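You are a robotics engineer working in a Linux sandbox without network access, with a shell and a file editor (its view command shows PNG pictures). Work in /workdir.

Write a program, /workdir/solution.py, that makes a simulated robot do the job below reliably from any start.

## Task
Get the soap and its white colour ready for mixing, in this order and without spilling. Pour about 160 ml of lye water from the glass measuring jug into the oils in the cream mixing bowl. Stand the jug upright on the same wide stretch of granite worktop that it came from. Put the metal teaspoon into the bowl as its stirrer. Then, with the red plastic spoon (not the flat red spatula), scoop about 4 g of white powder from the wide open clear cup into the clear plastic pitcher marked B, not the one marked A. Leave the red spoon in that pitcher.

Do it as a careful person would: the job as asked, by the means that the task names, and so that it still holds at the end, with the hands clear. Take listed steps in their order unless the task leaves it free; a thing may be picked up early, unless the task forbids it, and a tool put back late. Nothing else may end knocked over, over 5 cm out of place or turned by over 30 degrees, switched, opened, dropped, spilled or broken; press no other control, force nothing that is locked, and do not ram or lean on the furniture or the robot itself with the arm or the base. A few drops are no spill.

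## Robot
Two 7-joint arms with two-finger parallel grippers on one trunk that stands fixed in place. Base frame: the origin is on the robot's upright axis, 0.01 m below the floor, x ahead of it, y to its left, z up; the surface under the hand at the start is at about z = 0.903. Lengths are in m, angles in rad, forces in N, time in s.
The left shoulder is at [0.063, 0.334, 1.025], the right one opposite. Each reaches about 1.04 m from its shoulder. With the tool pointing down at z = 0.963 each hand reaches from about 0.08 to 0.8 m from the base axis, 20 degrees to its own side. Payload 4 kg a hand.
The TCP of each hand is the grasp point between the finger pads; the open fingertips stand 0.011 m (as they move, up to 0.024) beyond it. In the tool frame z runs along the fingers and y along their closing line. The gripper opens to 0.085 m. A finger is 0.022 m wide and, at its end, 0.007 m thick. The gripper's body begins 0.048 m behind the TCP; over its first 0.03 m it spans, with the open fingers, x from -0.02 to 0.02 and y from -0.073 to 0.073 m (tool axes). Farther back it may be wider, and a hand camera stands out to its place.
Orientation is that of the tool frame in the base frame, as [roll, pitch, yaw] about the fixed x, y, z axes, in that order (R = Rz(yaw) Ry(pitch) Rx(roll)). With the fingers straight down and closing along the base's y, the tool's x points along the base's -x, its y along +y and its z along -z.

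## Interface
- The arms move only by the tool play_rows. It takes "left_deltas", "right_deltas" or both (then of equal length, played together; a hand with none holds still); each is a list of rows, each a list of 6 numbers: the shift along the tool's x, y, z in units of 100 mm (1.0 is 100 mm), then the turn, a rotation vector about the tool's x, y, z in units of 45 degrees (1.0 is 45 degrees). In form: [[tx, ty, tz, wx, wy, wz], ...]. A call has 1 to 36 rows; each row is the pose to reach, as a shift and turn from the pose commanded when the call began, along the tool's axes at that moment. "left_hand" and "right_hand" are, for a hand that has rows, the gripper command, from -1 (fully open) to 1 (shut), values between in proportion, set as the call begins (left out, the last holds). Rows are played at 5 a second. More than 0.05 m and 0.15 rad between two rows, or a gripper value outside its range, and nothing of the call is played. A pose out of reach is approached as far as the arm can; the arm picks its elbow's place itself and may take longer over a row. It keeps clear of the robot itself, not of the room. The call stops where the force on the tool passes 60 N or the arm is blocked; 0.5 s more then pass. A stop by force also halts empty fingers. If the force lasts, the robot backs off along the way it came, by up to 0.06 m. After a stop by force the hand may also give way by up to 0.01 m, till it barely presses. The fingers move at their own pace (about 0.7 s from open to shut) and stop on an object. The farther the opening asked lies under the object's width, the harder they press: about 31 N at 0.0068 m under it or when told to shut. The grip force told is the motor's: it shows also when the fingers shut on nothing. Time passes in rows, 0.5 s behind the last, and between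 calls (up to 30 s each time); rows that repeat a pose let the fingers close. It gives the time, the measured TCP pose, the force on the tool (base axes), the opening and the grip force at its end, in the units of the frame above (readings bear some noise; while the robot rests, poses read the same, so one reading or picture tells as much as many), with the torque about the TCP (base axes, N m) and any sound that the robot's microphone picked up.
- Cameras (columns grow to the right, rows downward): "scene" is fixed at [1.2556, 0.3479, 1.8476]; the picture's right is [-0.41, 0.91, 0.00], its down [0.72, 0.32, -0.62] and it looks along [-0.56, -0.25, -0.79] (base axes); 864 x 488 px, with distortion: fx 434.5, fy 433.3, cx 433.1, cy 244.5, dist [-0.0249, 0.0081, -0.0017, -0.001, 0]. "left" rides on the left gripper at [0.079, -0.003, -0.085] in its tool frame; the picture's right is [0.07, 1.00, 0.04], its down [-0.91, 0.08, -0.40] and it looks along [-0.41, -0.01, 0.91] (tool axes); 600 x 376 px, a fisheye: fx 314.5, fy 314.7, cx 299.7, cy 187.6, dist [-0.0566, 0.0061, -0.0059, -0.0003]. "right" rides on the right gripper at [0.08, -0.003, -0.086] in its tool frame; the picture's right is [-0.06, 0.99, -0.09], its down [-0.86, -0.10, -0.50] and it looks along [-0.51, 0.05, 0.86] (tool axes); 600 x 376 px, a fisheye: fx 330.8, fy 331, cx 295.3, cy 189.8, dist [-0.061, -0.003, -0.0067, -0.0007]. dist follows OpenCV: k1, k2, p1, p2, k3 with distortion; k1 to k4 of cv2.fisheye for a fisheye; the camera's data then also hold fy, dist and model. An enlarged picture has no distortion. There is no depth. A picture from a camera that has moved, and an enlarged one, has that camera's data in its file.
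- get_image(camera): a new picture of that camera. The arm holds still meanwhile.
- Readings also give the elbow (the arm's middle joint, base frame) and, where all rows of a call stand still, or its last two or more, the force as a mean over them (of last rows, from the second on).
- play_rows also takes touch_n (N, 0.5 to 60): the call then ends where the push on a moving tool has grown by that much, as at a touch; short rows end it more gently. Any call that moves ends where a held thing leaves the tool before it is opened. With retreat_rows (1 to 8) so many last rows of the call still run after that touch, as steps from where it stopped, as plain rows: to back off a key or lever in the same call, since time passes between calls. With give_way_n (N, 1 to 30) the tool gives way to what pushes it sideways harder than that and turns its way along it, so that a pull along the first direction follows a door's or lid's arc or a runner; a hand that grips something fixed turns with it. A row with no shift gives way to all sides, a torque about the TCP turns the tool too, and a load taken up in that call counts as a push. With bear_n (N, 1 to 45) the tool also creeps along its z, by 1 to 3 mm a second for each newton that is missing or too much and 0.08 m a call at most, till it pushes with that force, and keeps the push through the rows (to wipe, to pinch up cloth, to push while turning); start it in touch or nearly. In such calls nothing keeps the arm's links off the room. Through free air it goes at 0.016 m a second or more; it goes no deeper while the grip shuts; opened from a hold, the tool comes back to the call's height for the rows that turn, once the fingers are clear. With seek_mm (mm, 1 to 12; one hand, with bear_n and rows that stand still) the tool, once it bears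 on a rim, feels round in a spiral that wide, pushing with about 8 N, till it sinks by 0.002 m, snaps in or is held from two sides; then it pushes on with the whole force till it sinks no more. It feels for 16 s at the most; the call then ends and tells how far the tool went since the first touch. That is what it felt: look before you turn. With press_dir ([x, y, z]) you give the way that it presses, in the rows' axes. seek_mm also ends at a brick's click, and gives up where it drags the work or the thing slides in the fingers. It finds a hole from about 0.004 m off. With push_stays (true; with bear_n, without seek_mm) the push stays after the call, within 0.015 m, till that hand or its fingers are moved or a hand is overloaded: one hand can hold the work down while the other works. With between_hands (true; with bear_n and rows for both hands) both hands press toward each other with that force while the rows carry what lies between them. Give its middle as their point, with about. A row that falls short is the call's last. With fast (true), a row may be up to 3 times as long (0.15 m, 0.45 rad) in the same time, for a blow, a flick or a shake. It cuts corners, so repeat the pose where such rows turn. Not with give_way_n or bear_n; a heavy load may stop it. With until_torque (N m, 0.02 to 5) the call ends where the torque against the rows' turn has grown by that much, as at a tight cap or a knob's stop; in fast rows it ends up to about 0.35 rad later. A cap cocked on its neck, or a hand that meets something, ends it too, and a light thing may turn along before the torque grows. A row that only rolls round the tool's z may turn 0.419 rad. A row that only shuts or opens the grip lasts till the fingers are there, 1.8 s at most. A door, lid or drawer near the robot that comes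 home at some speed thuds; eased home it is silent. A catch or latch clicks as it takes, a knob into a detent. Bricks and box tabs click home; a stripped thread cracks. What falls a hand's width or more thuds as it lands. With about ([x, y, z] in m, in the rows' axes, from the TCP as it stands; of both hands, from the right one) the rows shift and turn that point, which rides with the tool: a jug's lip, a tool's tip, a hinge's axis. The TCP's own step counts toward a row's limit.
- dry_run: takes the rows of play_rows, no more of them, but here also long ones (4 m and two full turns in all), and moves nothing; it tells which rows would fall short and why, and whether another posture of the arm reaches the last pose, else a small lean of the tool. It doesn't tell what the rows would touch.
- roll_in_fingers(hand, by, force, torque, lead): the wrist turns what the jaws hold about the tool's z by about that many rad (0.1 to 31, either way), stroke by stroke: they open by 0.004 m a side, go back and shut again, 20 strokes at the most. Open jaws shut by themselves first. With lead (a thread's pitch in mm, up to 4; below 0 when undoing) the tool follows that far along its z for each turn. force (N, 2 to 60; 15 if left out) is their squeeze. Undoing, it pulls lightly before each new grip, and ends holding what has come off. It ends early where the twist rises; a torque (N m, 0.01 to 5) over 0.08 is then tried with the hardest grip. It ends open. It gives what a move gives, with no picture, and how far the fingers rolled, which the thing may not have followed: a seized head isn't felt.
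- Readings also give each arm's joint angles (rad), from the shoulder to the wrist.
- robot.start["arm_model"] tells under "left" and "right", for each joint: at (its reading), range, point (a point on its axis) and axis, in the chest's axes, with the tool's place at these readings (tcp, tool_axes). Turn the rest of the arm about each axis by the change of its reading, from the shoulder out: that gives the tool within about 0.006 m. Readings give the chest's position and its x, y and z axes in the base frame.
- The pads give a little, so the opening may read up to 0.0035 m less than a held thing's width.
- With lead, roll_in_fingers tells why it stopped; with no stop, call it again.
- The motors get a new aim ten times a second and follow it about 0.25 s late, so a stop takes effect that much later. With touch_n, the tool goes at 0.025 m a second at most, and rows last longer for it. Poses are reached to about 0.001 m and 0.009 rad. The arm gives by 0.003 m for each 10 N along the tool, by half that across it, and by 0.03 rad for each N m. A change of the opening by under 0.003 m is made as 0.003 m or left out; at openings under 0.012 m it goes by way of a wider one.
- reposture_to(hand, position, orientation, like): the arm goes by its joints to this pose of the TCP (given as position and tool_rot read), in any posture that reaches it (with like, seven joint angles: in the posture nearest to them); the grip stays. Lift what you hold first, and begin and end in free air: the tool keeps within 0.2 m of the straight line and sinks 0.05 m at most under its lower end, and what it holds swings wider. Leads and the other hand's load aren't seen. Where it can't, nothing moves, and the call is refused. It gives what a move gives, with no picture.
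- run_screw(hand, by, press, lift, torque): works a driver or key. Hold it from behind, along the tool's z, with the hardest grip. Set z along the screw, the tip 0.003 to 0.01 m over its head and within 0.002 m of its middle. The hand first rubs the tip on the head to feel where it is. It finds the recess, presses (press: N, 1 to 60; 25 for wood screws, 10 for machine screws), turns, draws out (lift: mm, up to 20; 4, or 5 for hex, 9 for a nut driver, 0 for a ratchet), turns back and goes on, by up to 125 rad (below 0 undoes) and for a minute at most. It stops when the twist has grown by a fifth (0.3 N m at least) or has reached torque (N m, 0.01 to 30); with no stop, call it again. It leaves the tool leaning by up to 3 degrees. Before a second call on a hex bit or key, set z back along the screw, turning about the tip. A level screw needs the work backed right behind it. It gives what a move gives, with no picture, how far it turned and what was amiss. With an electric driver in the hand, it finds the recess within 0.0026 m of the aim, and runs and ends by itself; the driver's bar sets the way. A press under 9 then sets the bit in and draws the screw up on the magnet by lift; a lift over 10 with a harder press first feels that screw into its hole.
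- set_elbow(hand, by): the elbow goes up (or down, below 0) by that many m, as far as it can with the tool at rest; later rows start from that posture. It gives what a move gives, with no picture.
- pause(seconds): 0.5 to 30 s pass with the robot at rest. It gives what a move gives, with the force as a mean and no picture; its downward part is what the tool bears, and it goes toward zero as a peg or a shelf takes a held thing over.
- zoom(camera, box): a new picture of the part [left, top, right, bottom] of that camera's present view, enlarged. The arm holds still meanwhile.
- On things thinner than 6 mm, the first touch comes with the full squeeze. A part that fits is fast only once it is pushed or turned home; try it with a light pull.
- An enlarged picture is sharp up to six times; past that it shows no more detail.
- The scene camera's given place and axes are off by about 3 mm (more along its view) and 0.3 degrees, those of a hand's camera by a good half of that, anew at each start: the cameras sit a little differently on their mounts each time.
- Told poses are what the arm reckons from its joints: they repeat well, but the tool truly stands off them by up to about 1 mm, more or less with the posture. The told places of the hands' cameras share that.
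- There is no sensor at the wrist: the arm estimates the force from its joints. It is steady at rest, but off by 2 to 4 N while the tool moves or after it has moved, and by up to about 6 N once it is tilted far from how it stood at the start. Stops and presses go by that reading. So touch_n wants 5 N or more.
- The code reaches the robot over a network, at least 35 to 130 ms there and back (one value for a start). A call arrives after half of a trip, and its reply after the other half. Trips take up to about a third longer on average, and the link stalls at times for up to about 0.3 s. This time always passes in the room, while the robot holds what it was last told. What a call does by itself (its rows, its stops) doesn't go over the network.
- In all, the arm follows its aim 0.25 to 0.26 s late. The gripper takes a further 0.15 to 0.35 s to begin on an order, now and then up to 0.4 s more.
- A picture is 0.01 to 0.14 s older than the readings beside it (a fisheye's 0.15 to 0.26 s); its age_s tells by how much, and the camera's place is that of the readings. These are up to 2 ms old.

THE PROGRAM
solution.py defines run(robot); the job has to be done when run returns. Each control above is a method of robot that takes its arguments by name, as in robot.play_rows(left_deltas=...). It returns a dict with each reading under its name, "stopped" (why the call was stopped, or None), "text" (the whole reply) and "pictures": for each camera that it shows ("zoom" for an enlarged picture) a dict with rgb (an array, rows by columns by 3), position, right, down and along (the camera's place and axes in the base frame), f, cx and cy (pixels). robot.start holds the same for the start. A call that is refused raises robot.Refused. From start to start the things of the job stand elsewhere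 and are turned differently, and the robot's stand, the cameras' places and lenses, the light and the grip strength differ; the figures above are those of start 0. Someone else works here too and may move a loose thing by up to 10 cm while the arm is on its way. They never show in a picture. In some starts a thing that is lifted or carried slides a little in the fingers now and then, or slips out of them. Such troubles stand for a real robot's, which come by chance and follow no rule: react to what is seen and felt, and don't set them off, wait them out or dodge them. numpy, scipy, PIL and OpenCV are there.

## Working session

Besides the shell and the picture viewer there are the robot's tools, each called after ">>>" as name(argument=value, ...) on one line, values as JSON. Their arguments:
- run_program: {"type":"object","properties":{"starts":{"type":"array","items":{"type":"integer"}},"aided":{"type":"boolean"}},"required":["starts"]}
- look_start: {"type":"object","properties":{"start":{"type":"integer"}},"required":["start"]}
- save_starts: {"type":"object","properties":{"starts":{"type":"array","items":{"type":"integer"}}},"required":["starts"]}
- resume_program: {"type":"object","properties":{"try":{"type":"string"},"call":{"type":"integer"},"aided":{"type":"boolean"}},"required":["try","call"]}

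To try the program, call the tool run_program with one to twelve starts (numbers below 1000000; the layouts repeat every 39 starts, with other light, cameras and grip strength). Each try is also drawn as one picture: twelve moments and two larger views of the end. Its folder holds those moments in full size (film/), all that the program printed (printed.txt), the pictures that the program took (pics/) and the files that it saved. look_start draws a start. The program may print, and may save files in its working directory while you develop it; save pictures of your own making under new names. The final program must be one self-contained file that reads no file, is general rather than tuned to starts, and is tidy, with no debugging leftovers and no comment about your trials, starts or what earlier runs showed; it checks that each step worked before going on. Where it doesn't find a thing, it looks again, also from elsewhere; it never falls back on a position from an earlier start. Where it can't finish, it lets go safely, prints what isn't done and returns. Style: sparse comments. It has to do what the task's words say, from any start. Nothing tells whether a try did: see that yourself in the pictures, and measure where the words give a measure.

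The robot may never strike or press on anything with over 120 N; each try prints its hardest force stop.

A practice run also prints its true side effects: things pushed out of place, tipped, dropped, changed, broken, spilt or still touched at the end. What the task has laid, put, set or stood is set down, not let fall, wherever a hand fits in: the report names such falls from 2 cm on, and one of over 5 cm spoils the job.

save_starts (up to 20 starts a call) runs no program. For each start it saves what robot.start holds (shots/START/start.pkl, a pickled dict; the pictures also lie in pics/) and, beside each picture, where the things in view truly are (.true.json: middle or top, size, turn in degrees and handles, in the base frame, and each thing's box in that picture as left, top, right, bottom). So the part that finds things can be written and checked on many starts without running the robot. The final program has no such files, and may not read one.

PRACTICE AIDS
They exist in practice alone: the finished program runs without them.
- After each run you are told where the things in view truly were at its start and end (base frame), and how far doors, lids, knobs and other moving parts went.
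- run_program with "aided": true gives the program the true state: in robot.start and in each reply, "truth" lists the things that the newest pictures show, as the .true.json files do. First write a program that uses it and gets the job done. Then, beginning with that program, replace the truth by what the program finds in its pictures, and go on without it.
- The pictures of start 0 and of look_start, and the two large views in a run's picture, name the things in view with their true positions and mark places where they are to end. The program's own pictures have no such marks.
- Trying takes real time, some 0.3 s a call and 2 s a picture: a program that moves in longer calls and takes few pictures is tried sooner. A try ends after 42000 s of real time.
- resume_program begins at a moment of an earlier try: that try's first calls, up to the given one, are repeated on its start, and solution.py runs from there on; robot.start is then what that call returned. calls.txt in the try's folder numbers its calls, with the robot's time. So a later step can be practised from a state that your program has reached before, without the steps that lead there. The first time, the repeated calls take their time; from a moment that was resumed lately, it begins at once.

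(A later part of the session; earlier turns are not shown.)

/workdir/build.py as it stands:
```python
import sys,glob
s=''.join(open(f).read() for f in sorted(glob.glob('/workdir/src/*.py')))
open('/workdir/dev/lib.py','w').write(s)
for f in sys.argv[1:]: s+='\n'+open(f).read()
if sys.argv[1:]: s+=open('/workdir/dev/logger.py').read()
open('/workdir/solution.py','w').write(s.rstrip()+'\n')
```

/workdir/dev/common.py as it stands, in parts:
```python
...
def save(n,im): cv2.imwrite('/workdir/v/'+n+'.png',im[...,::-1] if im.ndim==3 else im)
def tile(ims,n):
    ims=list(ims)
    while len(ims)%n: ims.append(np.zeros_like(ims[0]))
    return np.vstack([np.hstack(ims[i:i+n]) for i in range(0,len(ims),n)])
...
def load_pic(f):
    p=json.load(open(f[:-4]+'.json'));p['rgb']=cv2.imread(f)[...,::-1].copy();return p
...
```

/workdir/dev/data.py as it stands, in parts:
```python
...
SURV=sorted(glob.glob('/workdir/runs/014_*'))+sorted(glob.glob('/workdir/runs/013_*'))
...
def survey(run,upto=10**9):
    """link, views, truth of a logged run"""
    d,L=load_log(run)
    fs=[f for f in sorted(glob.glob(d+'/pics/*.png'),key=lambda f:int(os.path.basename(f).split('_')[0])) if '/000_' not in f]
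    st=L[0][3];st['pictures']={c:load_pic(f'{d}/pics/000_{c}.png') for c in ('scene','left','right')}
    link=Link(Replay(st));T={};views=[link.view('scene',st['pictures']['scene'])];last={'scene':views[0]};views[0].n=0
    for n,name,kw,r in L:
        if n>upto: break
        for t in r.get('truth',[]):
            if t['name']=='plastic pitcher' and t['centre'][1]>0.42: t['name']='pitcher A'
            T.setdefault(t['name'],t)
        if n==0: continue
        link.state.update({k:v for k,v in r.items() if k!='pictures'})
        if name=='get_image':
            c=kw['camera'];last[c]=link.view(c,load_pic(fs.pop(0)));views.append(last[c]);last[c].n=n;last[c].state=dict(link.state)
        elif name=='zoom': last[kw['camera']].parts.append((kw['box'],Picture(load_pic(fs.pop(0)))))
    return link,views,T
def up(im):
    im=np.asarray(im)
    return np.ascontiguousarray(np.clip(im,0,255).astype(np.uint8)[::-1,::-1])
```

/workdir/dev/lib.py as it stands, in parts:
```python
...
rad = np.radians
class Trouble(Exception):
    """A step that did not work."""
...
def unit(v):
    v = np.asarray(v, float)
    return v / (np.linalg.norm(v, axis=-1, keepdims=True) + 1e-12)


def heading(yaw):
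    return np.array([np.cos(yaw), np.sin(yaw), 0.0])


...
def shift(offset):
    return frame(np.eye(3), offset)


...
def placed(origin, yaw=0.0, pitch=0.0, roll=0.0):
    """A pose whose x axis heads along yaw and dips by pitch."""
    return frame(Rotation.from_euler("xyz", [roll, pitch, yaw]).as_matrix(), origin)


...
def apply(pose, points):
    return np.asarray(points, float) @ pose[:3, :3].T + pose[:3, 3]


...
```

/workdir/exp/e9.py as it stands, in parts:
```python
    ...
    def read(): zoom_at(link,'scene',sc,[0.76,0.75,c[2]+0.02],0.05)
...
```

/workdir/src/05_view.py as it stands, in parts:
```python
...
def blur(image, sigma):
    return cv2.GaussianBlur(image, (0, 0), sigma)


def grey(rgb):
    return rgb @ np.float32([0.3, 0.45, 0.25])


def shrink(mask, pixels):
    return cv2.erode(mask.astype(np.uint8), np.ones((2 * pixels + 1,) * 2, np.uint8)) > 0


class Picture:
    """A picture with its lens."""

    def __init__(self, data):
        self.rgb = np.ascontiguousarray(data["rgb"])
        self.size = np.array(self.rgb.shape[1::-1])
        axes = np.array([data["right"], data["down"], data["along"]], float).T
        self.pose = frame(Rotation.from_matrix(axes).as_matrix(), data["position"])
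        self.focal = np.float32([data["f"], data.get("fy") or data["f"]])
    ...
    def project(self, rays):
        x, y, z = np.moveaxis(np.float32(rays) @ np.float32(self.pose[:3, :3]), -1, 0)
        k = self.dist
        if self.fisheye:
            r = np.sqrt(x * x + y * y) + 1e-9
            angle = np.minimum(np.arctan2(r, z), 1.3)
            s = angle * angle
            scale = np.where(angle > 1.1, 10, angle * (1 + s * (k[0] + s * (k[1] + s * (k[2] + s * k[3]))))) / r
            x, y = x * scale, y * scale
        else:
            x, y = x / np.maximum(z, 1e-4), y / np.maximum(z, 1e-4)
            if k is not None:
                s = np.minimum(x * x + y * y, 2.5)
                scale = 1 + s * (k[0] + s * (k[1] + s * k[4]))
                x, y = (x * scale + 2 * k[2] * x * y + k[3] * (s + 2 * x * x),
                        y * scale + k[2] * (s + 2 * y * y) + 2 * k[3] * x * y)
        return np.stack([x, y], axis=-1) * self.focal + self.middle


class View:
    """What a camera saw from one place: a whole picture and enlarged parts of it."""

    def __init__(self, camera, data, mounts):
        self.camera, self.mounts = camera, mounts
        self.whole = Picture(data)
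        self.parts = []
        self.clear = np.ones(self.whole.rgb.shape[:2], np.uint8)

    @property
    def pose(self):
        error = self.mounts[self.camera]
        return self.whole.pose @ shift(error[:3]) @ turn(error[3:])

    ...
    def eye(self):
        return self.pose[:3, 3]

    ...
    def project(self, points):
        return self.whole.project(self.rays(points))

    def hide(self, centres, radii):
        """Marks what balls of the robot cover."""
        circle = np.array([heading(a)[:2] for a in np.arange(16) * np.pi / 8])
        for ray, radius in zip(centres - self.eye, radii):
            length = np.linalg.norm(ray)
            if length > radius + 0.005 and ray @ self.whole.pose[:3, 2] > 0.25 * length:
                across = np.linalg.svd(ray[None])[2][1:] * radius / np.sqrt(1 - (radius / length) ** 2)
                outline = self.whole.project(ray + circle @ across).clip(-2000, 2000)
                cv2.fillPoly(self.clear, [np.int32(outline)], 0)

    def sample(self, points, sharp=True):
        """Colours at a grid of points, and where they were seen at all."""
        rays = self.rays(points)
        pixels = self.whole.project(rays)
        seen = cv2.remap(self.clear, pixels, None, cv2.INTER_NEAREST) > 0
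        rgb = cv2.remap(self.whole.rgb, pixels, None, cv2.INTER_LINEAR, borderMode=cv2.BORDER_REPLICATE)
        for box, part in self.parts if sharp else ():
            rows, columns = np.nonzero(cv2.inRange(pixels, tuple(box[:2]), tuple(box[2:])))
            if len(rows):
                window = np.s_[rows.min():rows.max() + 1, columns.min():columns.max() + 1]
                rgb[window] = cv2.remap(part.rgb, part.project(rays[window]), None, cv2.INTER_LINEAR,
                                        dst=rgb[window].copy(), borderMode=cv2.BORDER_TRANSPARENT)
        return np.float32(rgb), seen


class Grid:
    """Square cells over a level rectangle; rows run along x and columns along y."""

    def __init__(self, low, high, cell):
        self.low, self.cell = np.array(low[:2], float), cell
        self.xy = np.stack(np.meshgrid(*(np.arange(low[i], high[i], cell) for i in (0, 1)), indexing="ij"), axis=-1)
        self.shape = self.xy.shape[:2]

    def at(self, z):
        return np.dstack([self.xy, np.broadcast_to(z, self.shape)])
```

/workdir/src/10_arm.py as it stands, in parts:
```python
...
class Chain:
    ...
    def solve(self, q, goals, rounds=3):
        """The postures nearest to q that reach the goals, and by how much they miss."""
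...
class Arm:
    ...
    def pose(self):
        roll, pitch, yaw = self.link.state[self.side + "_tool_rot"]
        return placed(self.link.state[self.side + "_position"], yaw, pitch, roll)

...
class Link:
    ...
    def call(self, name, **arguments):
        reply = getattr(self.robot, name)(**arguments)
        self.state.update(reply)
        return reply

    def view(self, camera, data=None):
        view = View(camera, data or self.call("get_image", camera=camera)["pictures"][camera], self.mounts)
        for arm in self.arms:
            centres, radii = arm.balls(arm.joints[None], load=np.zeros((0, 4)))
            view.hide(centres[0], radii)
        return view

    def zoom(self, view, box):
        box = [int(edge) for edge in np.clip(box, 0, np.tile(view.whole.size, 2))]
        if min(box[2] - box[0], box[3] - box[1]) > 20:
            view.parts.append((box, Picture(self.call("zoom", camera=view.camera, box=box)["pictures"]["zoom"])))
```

View /workdir/v/a.png

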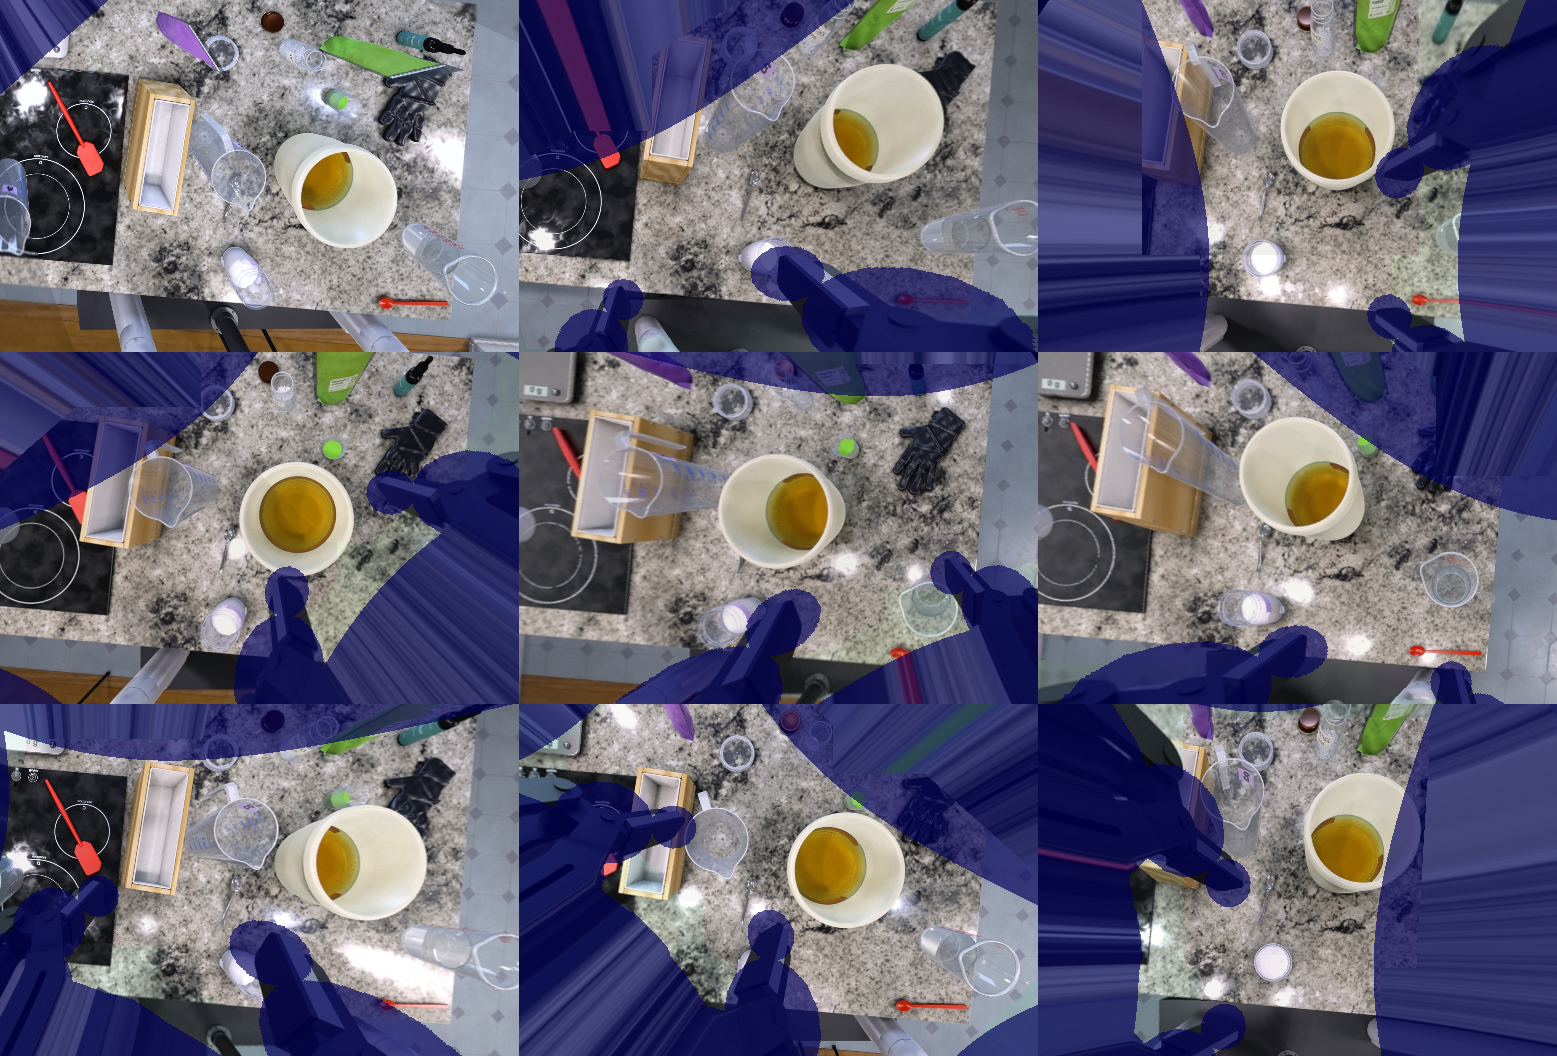

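```bash
cd /workdir && python3 - <<'EOF'
s=open('src/05_view.py').read()
old=s[s.index("        rgb = cv2.remap(self.whole.rgb"):s.index("class Grid")]
s=s.replace(old,'''        rgb = self.whole.colours(pixels)
        for box, gain, part in self.parts if sharp else ():
            left, top, width, height = cv2.boundingRect(cv2.inRange(pixels, *box))
            if width:
                window = np.s_[top:top + height, left:left + width]
                fine = part.project(rays[window])
                inside = cv2.inRange(fine, (0, 0), (part.size - 1).tolist()) > 0
                np.copyto(rgb[window], part.colours(fine) * gain, where=inside[..., None])
        return rgb, seen


''')
s=s.replace('''        return np.stack([x, y], axis=-1) * self.focal + self.middle
''','''        return np.stack([x, y], axis=-1) * self.focal + self.middle

    def colours(self, pixels):
        return np.float32(cv2.remap(self.rgb, pixels, None, cv2.INTER_LINEAR, borderMode=cv2.BORDER_REPLICATE))
''')
s=s.replace('''    def hide(self''','''    def add(self, part):
        """Takes in an enlarged part, matched to the exposure of the whole."""
        fine = np.float32(np.dstack(np.meshgrid(*np.linspace(0, part.size - 1, 40).T)))
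        rays = np.dstack([(fine - part.middle) / part.focal, np.ones((40, 40))]) @ part.pose[:3, :3].T
        pixels = self.whole.project(rays)
        gain = np.median((self.whole.colours(pixels) + 1) / (part.colours(fine) + 1), axis=(0, 1))
        self.parts.append(((pixels.min(axis=(0, 1)).tolist(), pixels.max(axis=(0, 1)).tolist()), gain, part))

    def hide(self''')
s=s.replace("        self.parts = []\n","        self.parts = []\n        self.error = np.zeros(6)\n").replace("error = self.mounts[self.camera]\n","error = self.mounts[self.camera] + self.error\n")
open('src/05_view.py','w').write(s)
s=open('src/10_arm.py').read()
s=s.replace('view.parts.append((box, Picture(self.call("zoom", camera=view.camera, box=box)["pictures"]["zoom"])))','view.add(Picture(self.call("zoom", camera=view.camera, box=box)["pictures"]["zoom"]))')
open('src/10_arm.py','w').write(s)
s=open('dev/data.py').read()
s=s.replace(".parts.append((kw['box'],Picture(load_pic(fs.pop(0)))))",".add(Picture(load_pic(fs.pop(0))))")
open('dev/data.py','w').write(s)
EOF
cat > src/06_worktop.py <<'EOF'


# ---------------------------------------------------------------- the worktop

AREA = (0.1, -0.66), (0.94, 0.56)


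def grain(view, points, fine=0.8, coarse=3.0, sharp=True):
    """The pattern seen at a grid of points, with even contrast; zero where nothing is seen."""
    rgb, seen = view.sample(points, sharp)
    light = np.log(grey(rgb) + 25)
    pattern = blur(light, fine) - blur(light, coarse)
    return pattern / np.sqrt(blur(pattern ** 2, 2 * coarse) + 0.03 ** 2) * shrink(seen, 1)


def calibrate(views):
    """Finds the worktop's height, and corrects the cameras' places so that its pattern agrees in all views."""
    grid = Grid(*AREA, 0.004)
    heights = np.arange(0.84, 0.97, 0.003)
    top = max(heights, key=lambda z: (sum(grain(view, grid.at(z), sharp=False) for view in views) ** 2).sum())

    cameras = list(views[0].mounts)
    spread = np.concatenate([[0.01]] + [np.repeat([0.0015, 0.003], 3) * (1 + (c == "scene")) for c in cameras]
                            + [np.repeat([0.0005, 0.001], 3)] * len(views))

    def effects(k, point):
        ray, axes = point - views[k].eye, views[k].pose[:3, :3]
        slope = ray[:2, None] / ray[2]
        row = np.zeros((2, len(spread)))
        row[:, :1] = slope
        for slot in (cameras.index(views[k].camera), len(cameras) + k):
            row[:, 1 + 6 * slot:7 + 6 * slot] = np.c_[np.eye(2), -slope] @ np.c_[axes, np.cross(axes.T, ray).T]
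        return row * spread

    grid, half, reach = Grid(*AREA, 0.0015), 18, 11
    points = grid.at(top)
    patterns = [grain(view, points, 1.0, 5.0) for view in views]
    rows, offsets = [], []
    for i in range(half + reach, grid.shape[0] - half - reach, 2 * half):
        for j in range(half + reach, grid.shape[1] - half - reach, 2 * half):
            wide = [p[i - half - reach:i + half + reach, j - half - reach:j + half + reach] for p in patterns]
            near = sorted((k for k in range(len(views)) if wide[k].all()),
                          key=lambda k: np.linalg.norm(views[k].eye - points[i, j]))
            for k in near[1:]:
                match = cv2.matchTemplate(wide[k], wide[near[0]][reach:-reach, reach:-reach], cv2.TM_CCOEFF_NORMED)
                if match.max() > 0.75:
                    rows.append(effects(near[0], points[i, j]) - effects(k, points[i, j]))
                    offsets.append((summit(match) - reach) * grid.cell)
    if len(rows) < 30:
        raise Trouble("the worktop was not found")
    rows, offsets = np.vstack(rows), np.concatenate(offsets)
    errors = np.zeros(len(spread))
    for tolerance in np.geomspace(0.01, 0.0004, 10):
        weights = 1 / (1 + ((rows @ errors - offsets) / tolerance) ** 2) ** 2 / 0.0004 ** 2
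        errors = np.linalg.solve(rows.T * weights @ rows + np.eye(len(spread)), rows.T * weights @ offsets)
    errors *= spread
    for error, target in zip(errors[1:].reshape(-1, 6), list(views[0].mounts.values()) + [v.error for v in views]):
        target += error
    return top + errors[0]
EOF
python3 - <<'EOF'
s=open('/workdir/src/05_view.py').read()
s=s.replace('''class Picture:''','''def summit(values):
    """Where an array peaks, to a fraction of an index."""
    index = np.array(np.unravel_index(np.argmax(values), values.shape))
    place = index.astype(float)
    for axis, step in enumerate(np.eye(values.ndim, dtype=int)):
        if 0 < index[axis] < values.shape[axis] - 1:
            a, b, c = (values[tuple(index + k * step)] for k in (-1, 0, 1))
            place[axis] += 0.5 * (a - c) / (a - 2 * b + c - 1e-9)
    return place


class Picture:''')
open('/workdir/src/05_view.py','w').write(s)
EOF
python3 build.py; cat > dev/prep.py <<'EOF'
import sys;sys.path.insert(0,'/workdir/dev')
from data import *
os.makedirs('/workdir/cache',exist_ok=True)
for r in (SURV if len(sys.argv)<2 else sys.argv[1:]):
    link,V,T=survey(r);z=T['mixing bowl']['foot_top_z'][0];t=time.time()
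    top=calibrate(V);link.world.top=top
    print(r[-8:],'%.1f s'%(time.time()-t),'dz %.1f'%((top-z)*1000),*[(m*1000).round(1) for m in link.mounts.values()],(np.std([v.error for v in V[1:]],axis=0)*1000).round(1))
    pickle.dump((top,link.mounts,[v.error for v in V]),open('/workdir/cache/'+os.path.basename(r)+'.pkl','wb'))
EOF
cat >> dev/data.py <<'EOF'
def ready(run):
    link,V,T=survey(run);top,m,e=pickle.load(open('/workdir/cache/'+os.path.basename(run)+'.pkl','rb'))
    link.mounts.update(m);link.world.top=top
    for v,x in zip(V,e): v.error=x
    return link,V,T,top
def tpose(T,name,top,dx=0):
    t=T[name];return placed([*t['centre'][:2],top],rad(t['yaw']))@shift([dx,0,0])
EOF
python3 dev/prep.py
```

```text
Traceback (most recent call last):
  File "/workdir/dev/prep.py", line 6, in <module>
    top=calibrate(V);link.world.top=top
  File "/workdir/dev/lib.py", line 258, in calibrate
    patterns = [grain(view, points, 1.0, 5.0) for view in views]
                ~~~~~^^^^^^^^^^^^^^^^^^^^^^^^
  File "/workdir/dev/lib.py", line 231, in grain
    rgb, seen = view.sample(points, sharp)
                ~~~~~~~~~~~^^^^^^^^^^^^^^^
  File "/workdir/dev/lib.py", line 203, in sample
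    left, top, width, height = cv2.boundingRect(cv2.inRange(pixels, *box))
                                                ~~~~~~~~~~~^^^^^^^^^^^^^^
cv2.error: OpenCV(4.12.0) :-1: error: (-5:Bad argument) in function 'inRange'
> Overload resolution failed:
>  - lowerb is not a numpy array, neither a scalar
>  - Expected Ptr<cv::UMat> for argument 'lowerb'
```

```bash
cd /workdir && python3 - <<'EOF'
s=open('/workdir/src/05_view.py').read()
s=s.replace("cv2.inRange(pixels, *box)","within(pixels, *box)").replace("cv2.inRange(fine, (0, 0), (part.size - 1).tolist())","within(fine, (0, 0), part.size - 1)").replace("(pixels.min(axis=(0, 1)).tolist(), pixels.max(axis=(0, 1)).tolist())","(pixels.min(axis=(0, 1)), pixels.max(axis=(0, 1)))")
s=s.replace("def summit(",'''def within(pixels, low, high):
    return cv2.inRange(pixels, tuple(map(float, low)), tuple(map(float, high)))


def summit(''')
open('/workdir/src/05_view.py','w').write(s)
EOF
python3 build.py; python3 dev/prep.py
```

```text
_start39 2.4 s dz 0.8 [ 0.1 -0.1  1.8 -1.8 -0.4  0.6] [ 0.2 -0.  -1.5 -1.   2.6 -0.1] [ 0.7  2.1 -1.3 -0.6  0.6  3.2] [0.1 0.1 0.2 0.4 0.9 0.8]
_start40 2.1 s dz -0.4 [ 0.7  0.4 -0.3  0.8 -3.9  1.6] [ 2.   1.  -1.4  3.2 -5.1  0. ] [ 1.8  0.5  2.5 -0.4  2.2 -2.9] [0.2 0.1 0.2 0.6 0.9 0.5]
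_start41 2.1 s dz 0.3 [ 1.6  1.6 -1.1 -4.6 -0.3 -1.8] [ 1.3  2.8  1.8 -0.8 -0.8  1.5] [ 1.4  3.  -3.5  1.6  2.9 -7.2] [0.2 0.2 0.2 0.7 0.6 0.2]
_start44 2.1 s dz 1.3 [ 0.4 -1.4 -2.1 -2.9 -1.  -4.7] [ 0.5  2.5  1.5 -0.1 -2.6  0. ] [ 1.1 -4.1  5.4 -0.3  0.6  2.5] [0.2 0.2 0.3 1.  0.8 0.3]
_start48 2.1 s dz -0.3 [ 0.2 -0.9 -1.1 -0.2  1.2 -0.3] [ 0.8 -0.3  2.1  0.6  0.5 -0.9] [-0.7  2.8 -5.2 -2.3 -2.3  0.5] [0.2 0.1 0.3 0.6 0.4 0.4]
_start50 2.1 s dz 0.0 [ 0.1  0.9  0.1 -1.8 -3.  -0.4] [ 0.7  0.4  0.7  0.6 -2.5  0.1] [-3.2  2.8 -4.9 -0.8 -5.3  1.6] [0.2 0.2 0.3 0.6 1.1 0.2]
_start52 2.0 s dz 0.3 [-0.6  1.3  2.   1.3  0.4  1.8] [-0.4  0.8 -0.4  1.3 -1.  -2.7] [ 1.6 -0.7 -1.3  2.9  2.1  3.5] [0.3 0.2 0.2 0.6 0.5 0.4]
_start53 2.2 s dz -0.6 [ 1.9  2.   2.3  2.8  0.3 -1.9] [-0.8 -1.1 -0.6 -1.6 -0.5 -3.5] [-0.9 -1.5 -3.5  0.4  4.4  1.2] [0.1 0.1 0.2 1.2 0.6 0.5]
_start56 2.3 s dz -0.5 [ 2.3  2.4 -0.2 -0.9 -2.4  4.2] [ 1.   1.  -0.5 -0.8 -1.2 -0.1] [ 2.2  1.7  2.4  0.7 -0.8 -1.3] [0.1 0.3 0.3 0.6 0.9 0.8]
_start58 2.1 s dz 0.9 [-0.2  2.   0.4 -0.2  2.  -2.1] [ 0.4 -1.1  0.3 -2.3 -3.6 -0.3] [ 0.5  0.1 -2.4 -2.3 -3.6  0.8] [0.2 0.2 0.3 0.7 0.9 0.3]
_start59 2.0 s dz 0.3 [-0.4  1.4  2.5 -0.2 -0.1  3.5] [ 1.1  0.7 -2.3  0.7  1.5 -3.4] [ 2.6 -0.9  0.  -1.7 -3.9  1.1] [0.1 0.1 0.2 0.7 0.6 0.3]
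_start63 2.2 s dz 1.8 [-0.5  2.3  1.8  0.2 -3.7  0.5] [ 2.  -1.1 -0.3  0.9 -1.3  0.2] [ 1.  -2.4 -4.2  0.2  1.2  1.6] [0.2 0.1 0.3 0.8 0.9 0.5]
_start16 2.3 s dz -1.2 [ 2.6  0.8  1.  -2.9  4.4  2. ] [-0.7  0.8 -0.3 -0.1 -1.5 -0.8] [ 4.2 -2.3 -1.1  0.2  0.5  2.5] [0.2 0.1 0.2 0.9 1.  0.5]
3_start7 2.4 s dz -1.0 [-0.1  0.4 -2.4  1.3 -1.3  0.6] [ 2.2  0.6  1.2 -0.6  1.  -1.3] [ 2.2  0.8  2.6 -2.7  0.8  5.5] [0.3 0.2 0.4 0.8 1.2 0.7]
```

```bash
cd /workdir && cat > /tmp/t.py <<'EOF'
import sys;sys.path.insert(0,'/workdir/dev')
from data import *
ims=[];acc={}
for n,r in enumerate(SURV):
    link,V,T,top=ready(r);s=T['mixing bowl']['size'][0]/0.235
    for name,dx,h in (('glass measuring jug',0.0255,0.102),('plastic pitcher',0.0115,0.137),('clear powder cup',0,0.076),('mixing bowl',0,0.119)):
        P=tpose(T,name,top,dx*s);G=Grid([-0.13,-0.13],[0.13,0.13],0.0007);pts=apply(P,G.at(h)*s)
        g=np.array([grain(v,pts,1.0,6.0) for v in V]);m=g.sum(0)/np.maximum((g!=0).sum(0),1)
        acc.setdefault(name,[]).append(m)
        if n in (0,3): ims.append(up(128+90*m))
ims+=[up(128+110*np.mean(a,0)) for a in acc.values()]
save('a',tile(ims,4))
EOF
python3 /tmp/t.py
```

```text
(no output)
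```

View /workdir/v/a.png

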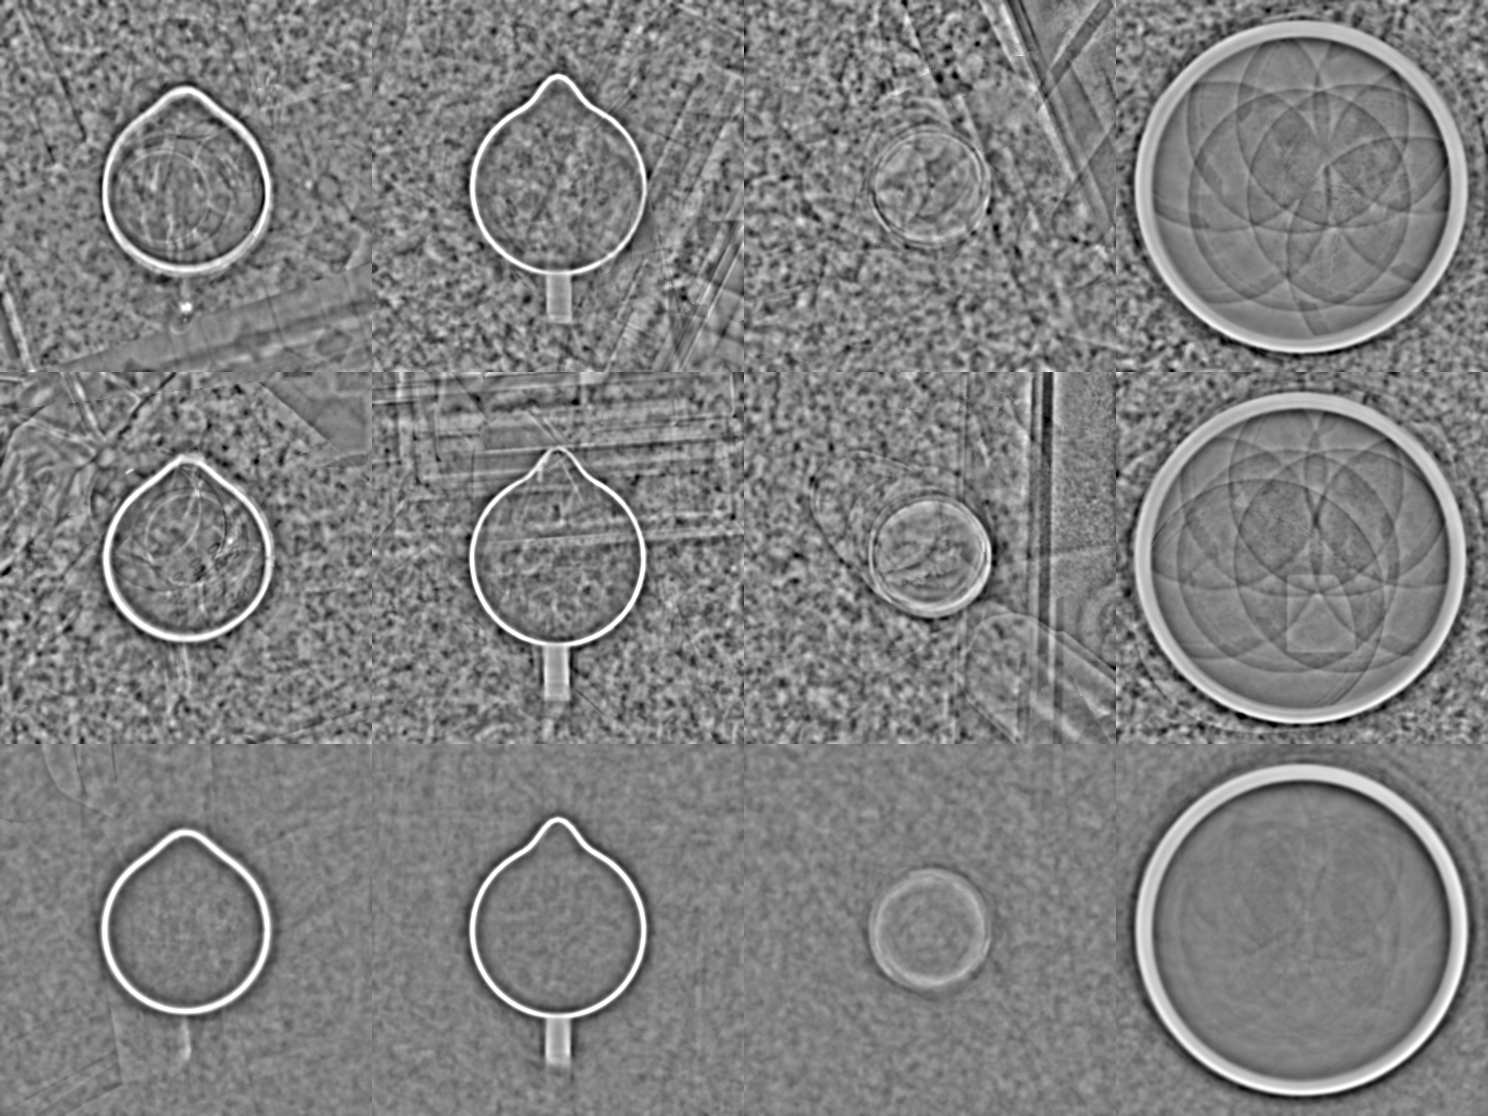

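```bash
cd /workdir
cat > /tmp/t.py <<'EOF'
import sys;sys.path.insert(0,'/workdir/dev')
from data import *
acc={};cup=[];cups=[]
th=rad(np.arange(-180,180,2.));E=np.array([heading(a) for a in th])
spec=(('glass measuring jug',0.0255,0.102,0.05),('plastic pitcher',0.0115,0.137,0.052),('mixing bowl',0,0.119,0.095))
for n,r in enumerate(SURV):
    link,V,T,top=ready(r);s=T['mixing bowl']['size'][0]/0.235
    for name,dx,h,r0 in spec:
        P=tpose(T,name,top,dx*s);rs=r0+np.arange(0,0.032,0.0004);st=[]
        for dz in np.arange(-0.006,0.0041,0.001):
            pts=apply(P,(rs[None,:,None]*E[:,None]+(h+dz)*Z)*s)
            g=np.array([grain(v,pts,1.0,8.0) for v in V]);st.append(g.sum(0)/np.maximum((g!=0).sum(0),1))
        acc.setdefault(name,[]).append(st)
    P=tpose(T,'clear powder cup',top)
    v=V[0];d=unit((v.eye-P[:3,3])*[1,1,0]);el=np.degrees(np.arcsin(unit(v.eye-P[:3,3])[2]))
    G=Grid([-0.05,-0.05],[0.13,0.05],0.0004)
    a=unit(v.eye-P[:3,3]);side=np.cross(Z,d);upv=np.cross(a,side)
    cups.append(up(v.sample(P[:3,3]+G.xy[...,:1]*upv*0.8+G.xy[...,1:]*side*0.9)[0]))
for name,dx,h,r0 in spec:
    A=np.mean(acc[name],0);print(name)
    if 'bowl' in name:
        p=A.mean(1);d=np.diff(p,axis=1);print(d.max(1),r0+0.0002+d.argmax(1)*0.0004,d.min(1),r0+0.0002+d.argmin(1)*0.0004);continue
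    A=ndimage.gaussian_filter1d(A,2,axis=2)
    for a in (0,4,8,12,16,20,24,28,32,40,50,60,90,120,150,170):
        out=[]
        for sg in (1,-1):
            m=A[:,90+sg*a//2];k=summit(m);out+=['%.1f z %.1f (%.2f)'%(r0*1000+k[1]*0.4,h*1000-6+k[0],m.max())]
        print(a,*out,sep=' | ')
save('a',tile(cups,7))
EOF
python3 /tmp/t.py
```

```text
glass measuring jug
0 | 67.8 z 103.7 (1.88) | 67.8 z 103.7 (1.88)
4 | 67.4 z 103.7 (1.71) | 67.3 z 103.6 (1.72)
8 | 65.9 z 103.6 (1.41) | 65.7 z 103.7 (1.48)
12 | 63.8 z 103.4 (1.32) | 63.5 z 103.5 (1.38)
16 | 61.7 z 103.3 (1.33) | 61.3 z 103.6 (1.38)
20 | 59.9 z 103.3 (1.35) | 59.5 z 103.5 (1.39)
24 | 58.5 z 103.5 (1.34) | 58.4 z 103.5 (1.34)
28 | 57.6 z 103.6 (1.33) | 57.5 z 103.5 (1.31)
32 | 57.1 z 103.5 (1.35) | 56.9 z 103.5 (1.27)
40 | 56.7 z 103.5 (1.28) | 56.8 z 103.5 (1.19)
50 | 56.8 z 103.4 (1.18) | 56.7 z 103.7 (1.07)
60 | 56.8 z 103.3 (1.16) | 56.6 z 103.7 (1.10)
90 | 56.8 z 103.1 (1.17) | 56.9 z 103.4 (1.08)
120 | 57.2 z 103.6 (1.16) | 56.8 z 103.6 (1.13)
150 | 57.1 z 103.3 (1.21) | 57.0 z 103.8 (1.25)
170 | 57.0 z 103.3 (1.19) | 57.0 z 103.8 (1.18)
plastic pitcher
0 | 76.6 z 137.2 (1.80) | 76.6 z 137.2 (1.80)
4 | 75.3 z 137.1 (1.43) | 75.5 z 137.2 (1.47)
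8 | 70.7 z 137.3 (1.15) | 71.5 z 137.5 (1.18)
12 | 66.2 z 137.1 (1.18) | 67.0 z 137.3 (1.14)
16 | 62.9 z 137.1 (1.23) | 63.3 z 137.3 (1.13)
20 | 60.8 z 137.2 (1.27) | 61.2 z 137.2 (1.24)
24 | 59.8 z 137.2 (1.27) | 60.0 z 137.1 (1.34)
28 | 59.5 z 137.2 (1.26) | 59.6 z 137.1 (1.36)
32 | 59.3 z 137.2 (1.26) | 59.5 z 137.1 (1.30)
40 | 59.3 z 137.2 (1.27) | 59.6 z 137.2 (1.27)
50 | 59.4 z 137.2 (1.20) | 59.7 z 137.2 (1.20)
60 | 59.5 z 137.2 (1.18) | 59.8 z 137.3 (1.18)
90 | 59.8 z 137.3 (1.14) | 60.1 z 137.5 (1.03)
120 | 60.1 z 137.2 (1.15) | 60.4 z 137.2 (1.22)
150 | 60.4 z 137.3 (1.03) | 60.5 z 137.3 (1.06)
170 | 60.6 z 137.3 (0.92) | 60.7 z 137.3 (0.91)
mixing bowl
[0.0523 0.0497 0.0462 0.0614 0.0855 0.1076 0.1361 0.1738 0.1644 0.1454 0.1237] [0.1152 0.1152 0.1152 0.1028 0.1032 0.104  0.1048 0.1056 0.106  0.1068 0.1072] [-0.134  -0.1421 -0.1498 -0.1593 -0.175  -0.1977 -0.209  -0.1905 -0.1612 -0.1313 -0.1161] [0.118  0.118  0.1176 0.1172 0.1168 0.1164 0.116  0.1148 0.114  0.1128 0.1116]
```

View /workdir/v/a.png

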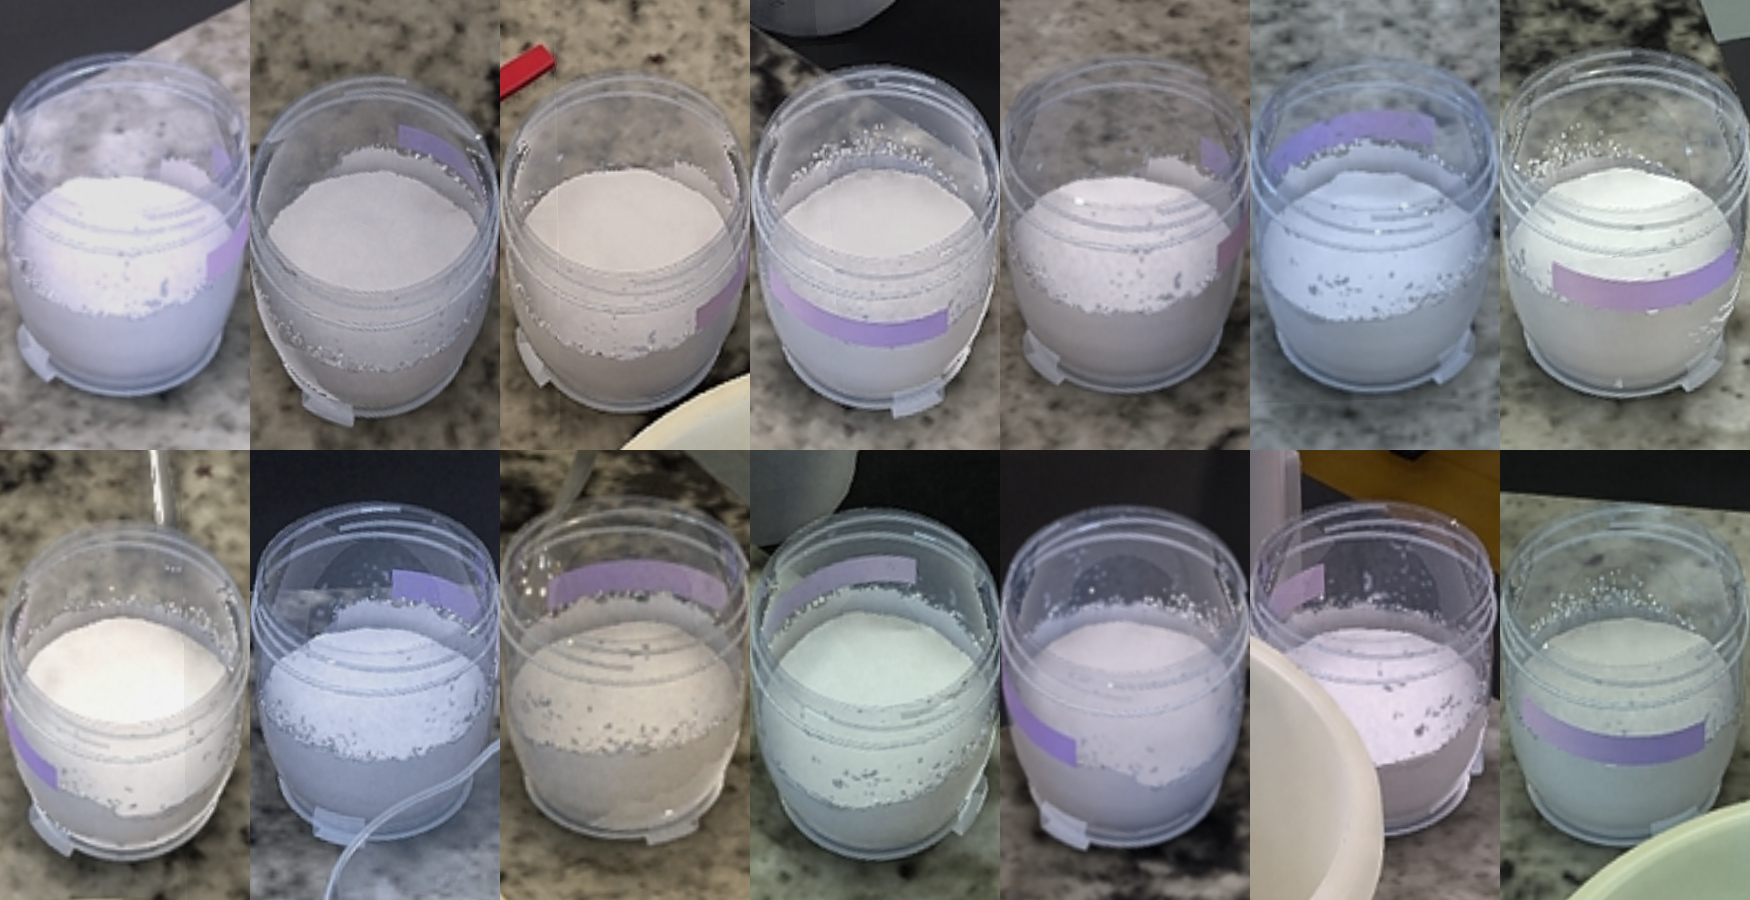

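```bash
cd /workdir && cat > /tmp/t.py <<'EOF'
import sys;sys.path.insert(0,'/workdir/dev')
from data import *
acc={}
th=rad(np.arange(-180,180,3.));E=np.array([heading(a) for a in th])
spec=(('clear powder cup',0,0.085,0.02),('glass measuring jug',0.0254,0.11,0.03),('plastic pitcher',0.0108,0.145,0.03))
for n,r in enumerate(SURV):
    link,V,T,top=ready(r);s=T['mixing bowl']['size'][0]/0.235
    for name,dx,h,r0 in spec:
        P=tpose(T,name,top,dx*s);rs=r0+np.arange(0,0.036,0.0004);zs=np.arange(-0.004,0.145,0.001)
        pts=apply(P,(rs[None,None,:,None]*E[None,:,None]+zs[:,None,None,None]*Z)*s)
        g=np.array([grain(v,pts.reshape(-1,len(rs),3),0.8,4.0).reshape(len(zs),len(th),-1).mean(1) for v in V])
        acc.setdefault(name,[]).append(g.mean(0))
ims=[]
for name,dx,h,r0 in spec:
    A=np.mean(acc[name],0);im=cv2.resize(np.clip(128+600*A,0,255).astype(np.uint8)[::-1],None,fx=4,fy=6,interpolation=cv2.INTER_NEAREST);im=np.dstack([im]*3)
    for z in range(0,145,10): cv2.putText(im,'-%d'%z,(0,im.shape[0]-(z+4)*6),0,0.4,(255,255,0),1)
    for x in range(0,36,5): cv2.putText(im,'|%d'%(r0*1000+x),(x*10,12),0,0.4,(255,255,0),1)
    ims.append(im)
    pk=np.argwhere((ndimage.maximum_filter(A,5)==A)&(A>0.07));print(name,[(z-4,round(r0*1000+k*0.4,1),round(float(A[z,k]),2)) for z,k in pk.tolist()])
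save('a',tile(ims,3))
EOF
python3 /tmp/t.py
```

```text
clear powder cup [(-1, 20.0, 0.14), (0, 34.0, 0.31), (12, 20.0, 0.14), (19, 20.0, 0.14), (25, 40.8, 0.2), (30, 38.4, 0.18), (33, 20.0, 0.1), (37, 41.6, 0.14), (47, 20.0, 0.17), (54, 40.0, 0.12), (55, 20.0, 0.16), (62, 38.8, 0.11), (63, 43.2, 0.46), (69, 36.8, 0.14), (71, 42.4, 0.22), (73, 36.0, 0.14), (78, 39.2, 0.15)]
glass measuring jug [(4, 41.2, 0.13), (8, 44.4, 0.1), (15, 38.8, 0.19), (49, 48.4, 0.17), (104, 56.8, 0.51)]
plastic pitcher [(1, 46.4, 0.17), (137, 60.0, 0.74)]
```

View /workdir/v/a.png

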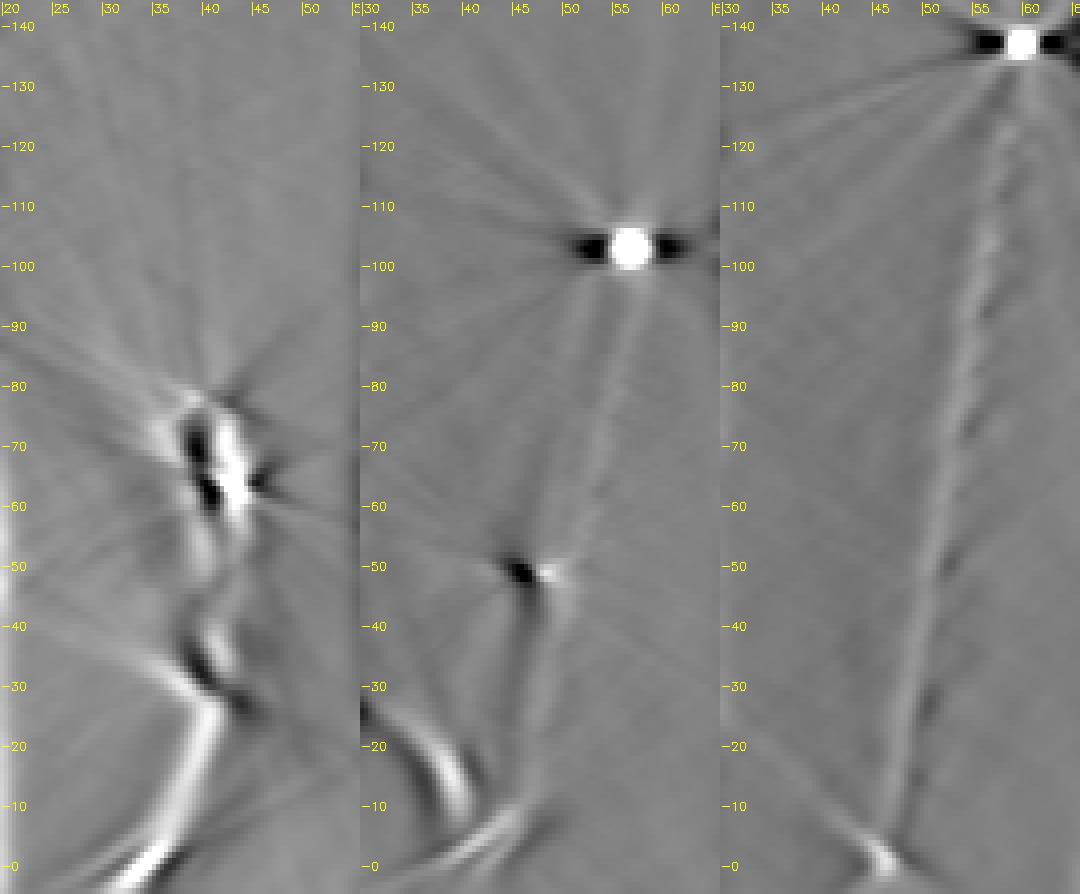

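```bash
cd /workdir
cat > /tmp/t.py <<'EOF'
import sys;sys.path.insert(0,'/workdir/dev')
from data import *
ims=[];acc=[];red=[]
G=Grid([-0.025,-0.105],[0.025,0.105],0.0005)
def loc(z): return np.dstack([-G.xy[...,1],G.xy[...,0],np.full(G.shape,z)])
zs=np.arange(-0.002,0.018,0.001)
for n,r in enumerate(SURV):
    link,V,T,top=ready(r);s=T['mixing bowl']['size'][0]/0.235
    P=tpose(T,'teaspoon',top);print(T['teaspoon']['tilt'],T['plastic spoon']['tilt'],end='; ')
    pts=apply(P,loc(0.006)*s);S=[v.sample(pts) for v in V]
    o=sorted([k for k in range(1,9) if S[k][1].all()],key=lambda k:np.linalg.norm(V[k].eye-P[:3,3]))
    if n<8: ims+=[up(S[0][0]),up(S[o[0]][0]),up(S[o[1]][0]),up(np.mean([S[k][0] for k in o],0))]
    st=[]
    for z in zs:
        g=[grain(V[k],apply(P,loc(z)*s),0.7,8) for k in o[:4]+[0]]
        st.append(np.mean([np.hypot(*np.gradient(x)) for x in g],0))
    acc.append(st)
    P=tpose(T,'plastic spoon',top);S=[v.sample(apply(P,loc(0.005)*s)) for v in V[1:]];k=min(range(8),key=lambda k:np.linalg.norm(V[k+1].eye-P[:3,3])+(not S[k][1].all()));red.append(S[k][0])
A=np.mean(acc,0)
big=lambda im:cv2.resize(up(im),None,fx=2,fy=2)
save('a',np.vstack([tile(ims,4),np.hstack([big(np.dstack([A.max(0)*350]*3)),big(np.mean(red,0))])]))
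print()
for x in range(-66,70,6):
    j=int(round((-x/1000+0.105)/0.0005));m=A[:,:,j-2:j+3].mean(2);m=m[:,50:]+m[:,50:0:-1];k=summit(m);print((x,round(k[1]*0.5,1).item(),round(k[0]-2,1).item(),round(m.max().item()/2,2)),end=' ')
R=np.mean(red,0);R=(R[...,0]-R[...,1]);print();print([(x,(R[:,int(round((-x/1000+0.105)/0.0005))]>60).sum().item()/4) for x in (-95,-80,-40,0,40,52,56,60,66,76,86,92,95)])
EOF
python3 /tmp/t.py
```

```text
0 2; 0 2; 0 2; 0 2; 0 2; 0 2; 0 2; 0 2; 2 2; 0 2; 0 2; 0 2; 0 2; 0 2; 
(-66, 3.4, 2.1, 0.47) (-60, 4.5, 1.3, 0.41) (-54, 4.0, 1.4, 0.41) (-48, 4.0, 1.2, 0.45) (-42, 4.2, 1.7, 0.39) (-36, 4.0, 2.8, 0.42) (-30, 4.0, 3.7, 0.43) (-24, 3.6, 5.0, 0.45) (-18, 3.4, 6.0, 0.45) (-12, 0.0, 4.1, 0.48) (-6, 2.9, 8.9, 0.46) (0, 2.3, 10.3, 0.45) (6, 1.5, 10.0, 0.48) (12, 1.6, 11.8, 0.48) (18, 1.7, 11.2, 0.47) (24, 2.8, 10.3, 0.49) (30, 2.6, 12.1, 0.49) (36, 9.2, 8.9, 0.4) (42, 11.9, 4.0, 0.4) (48, 13.8, 9.0, 0.39) (54, 10.0, 8.3, 0.42) (60, 9.0, 11.8, 0.42) (66, 4.2, 10.0, 0.51) 
[(-95, 3.75), (-80, 5.75), (-40, 5.0), (0, 4.25), (40, 3.75), (52, 3.75), (56, 6.75), (60, 10.25), (66, 13.0), (76, 14.5), (86, 12.25), (92, 9.0), (95, 5.75)]
```

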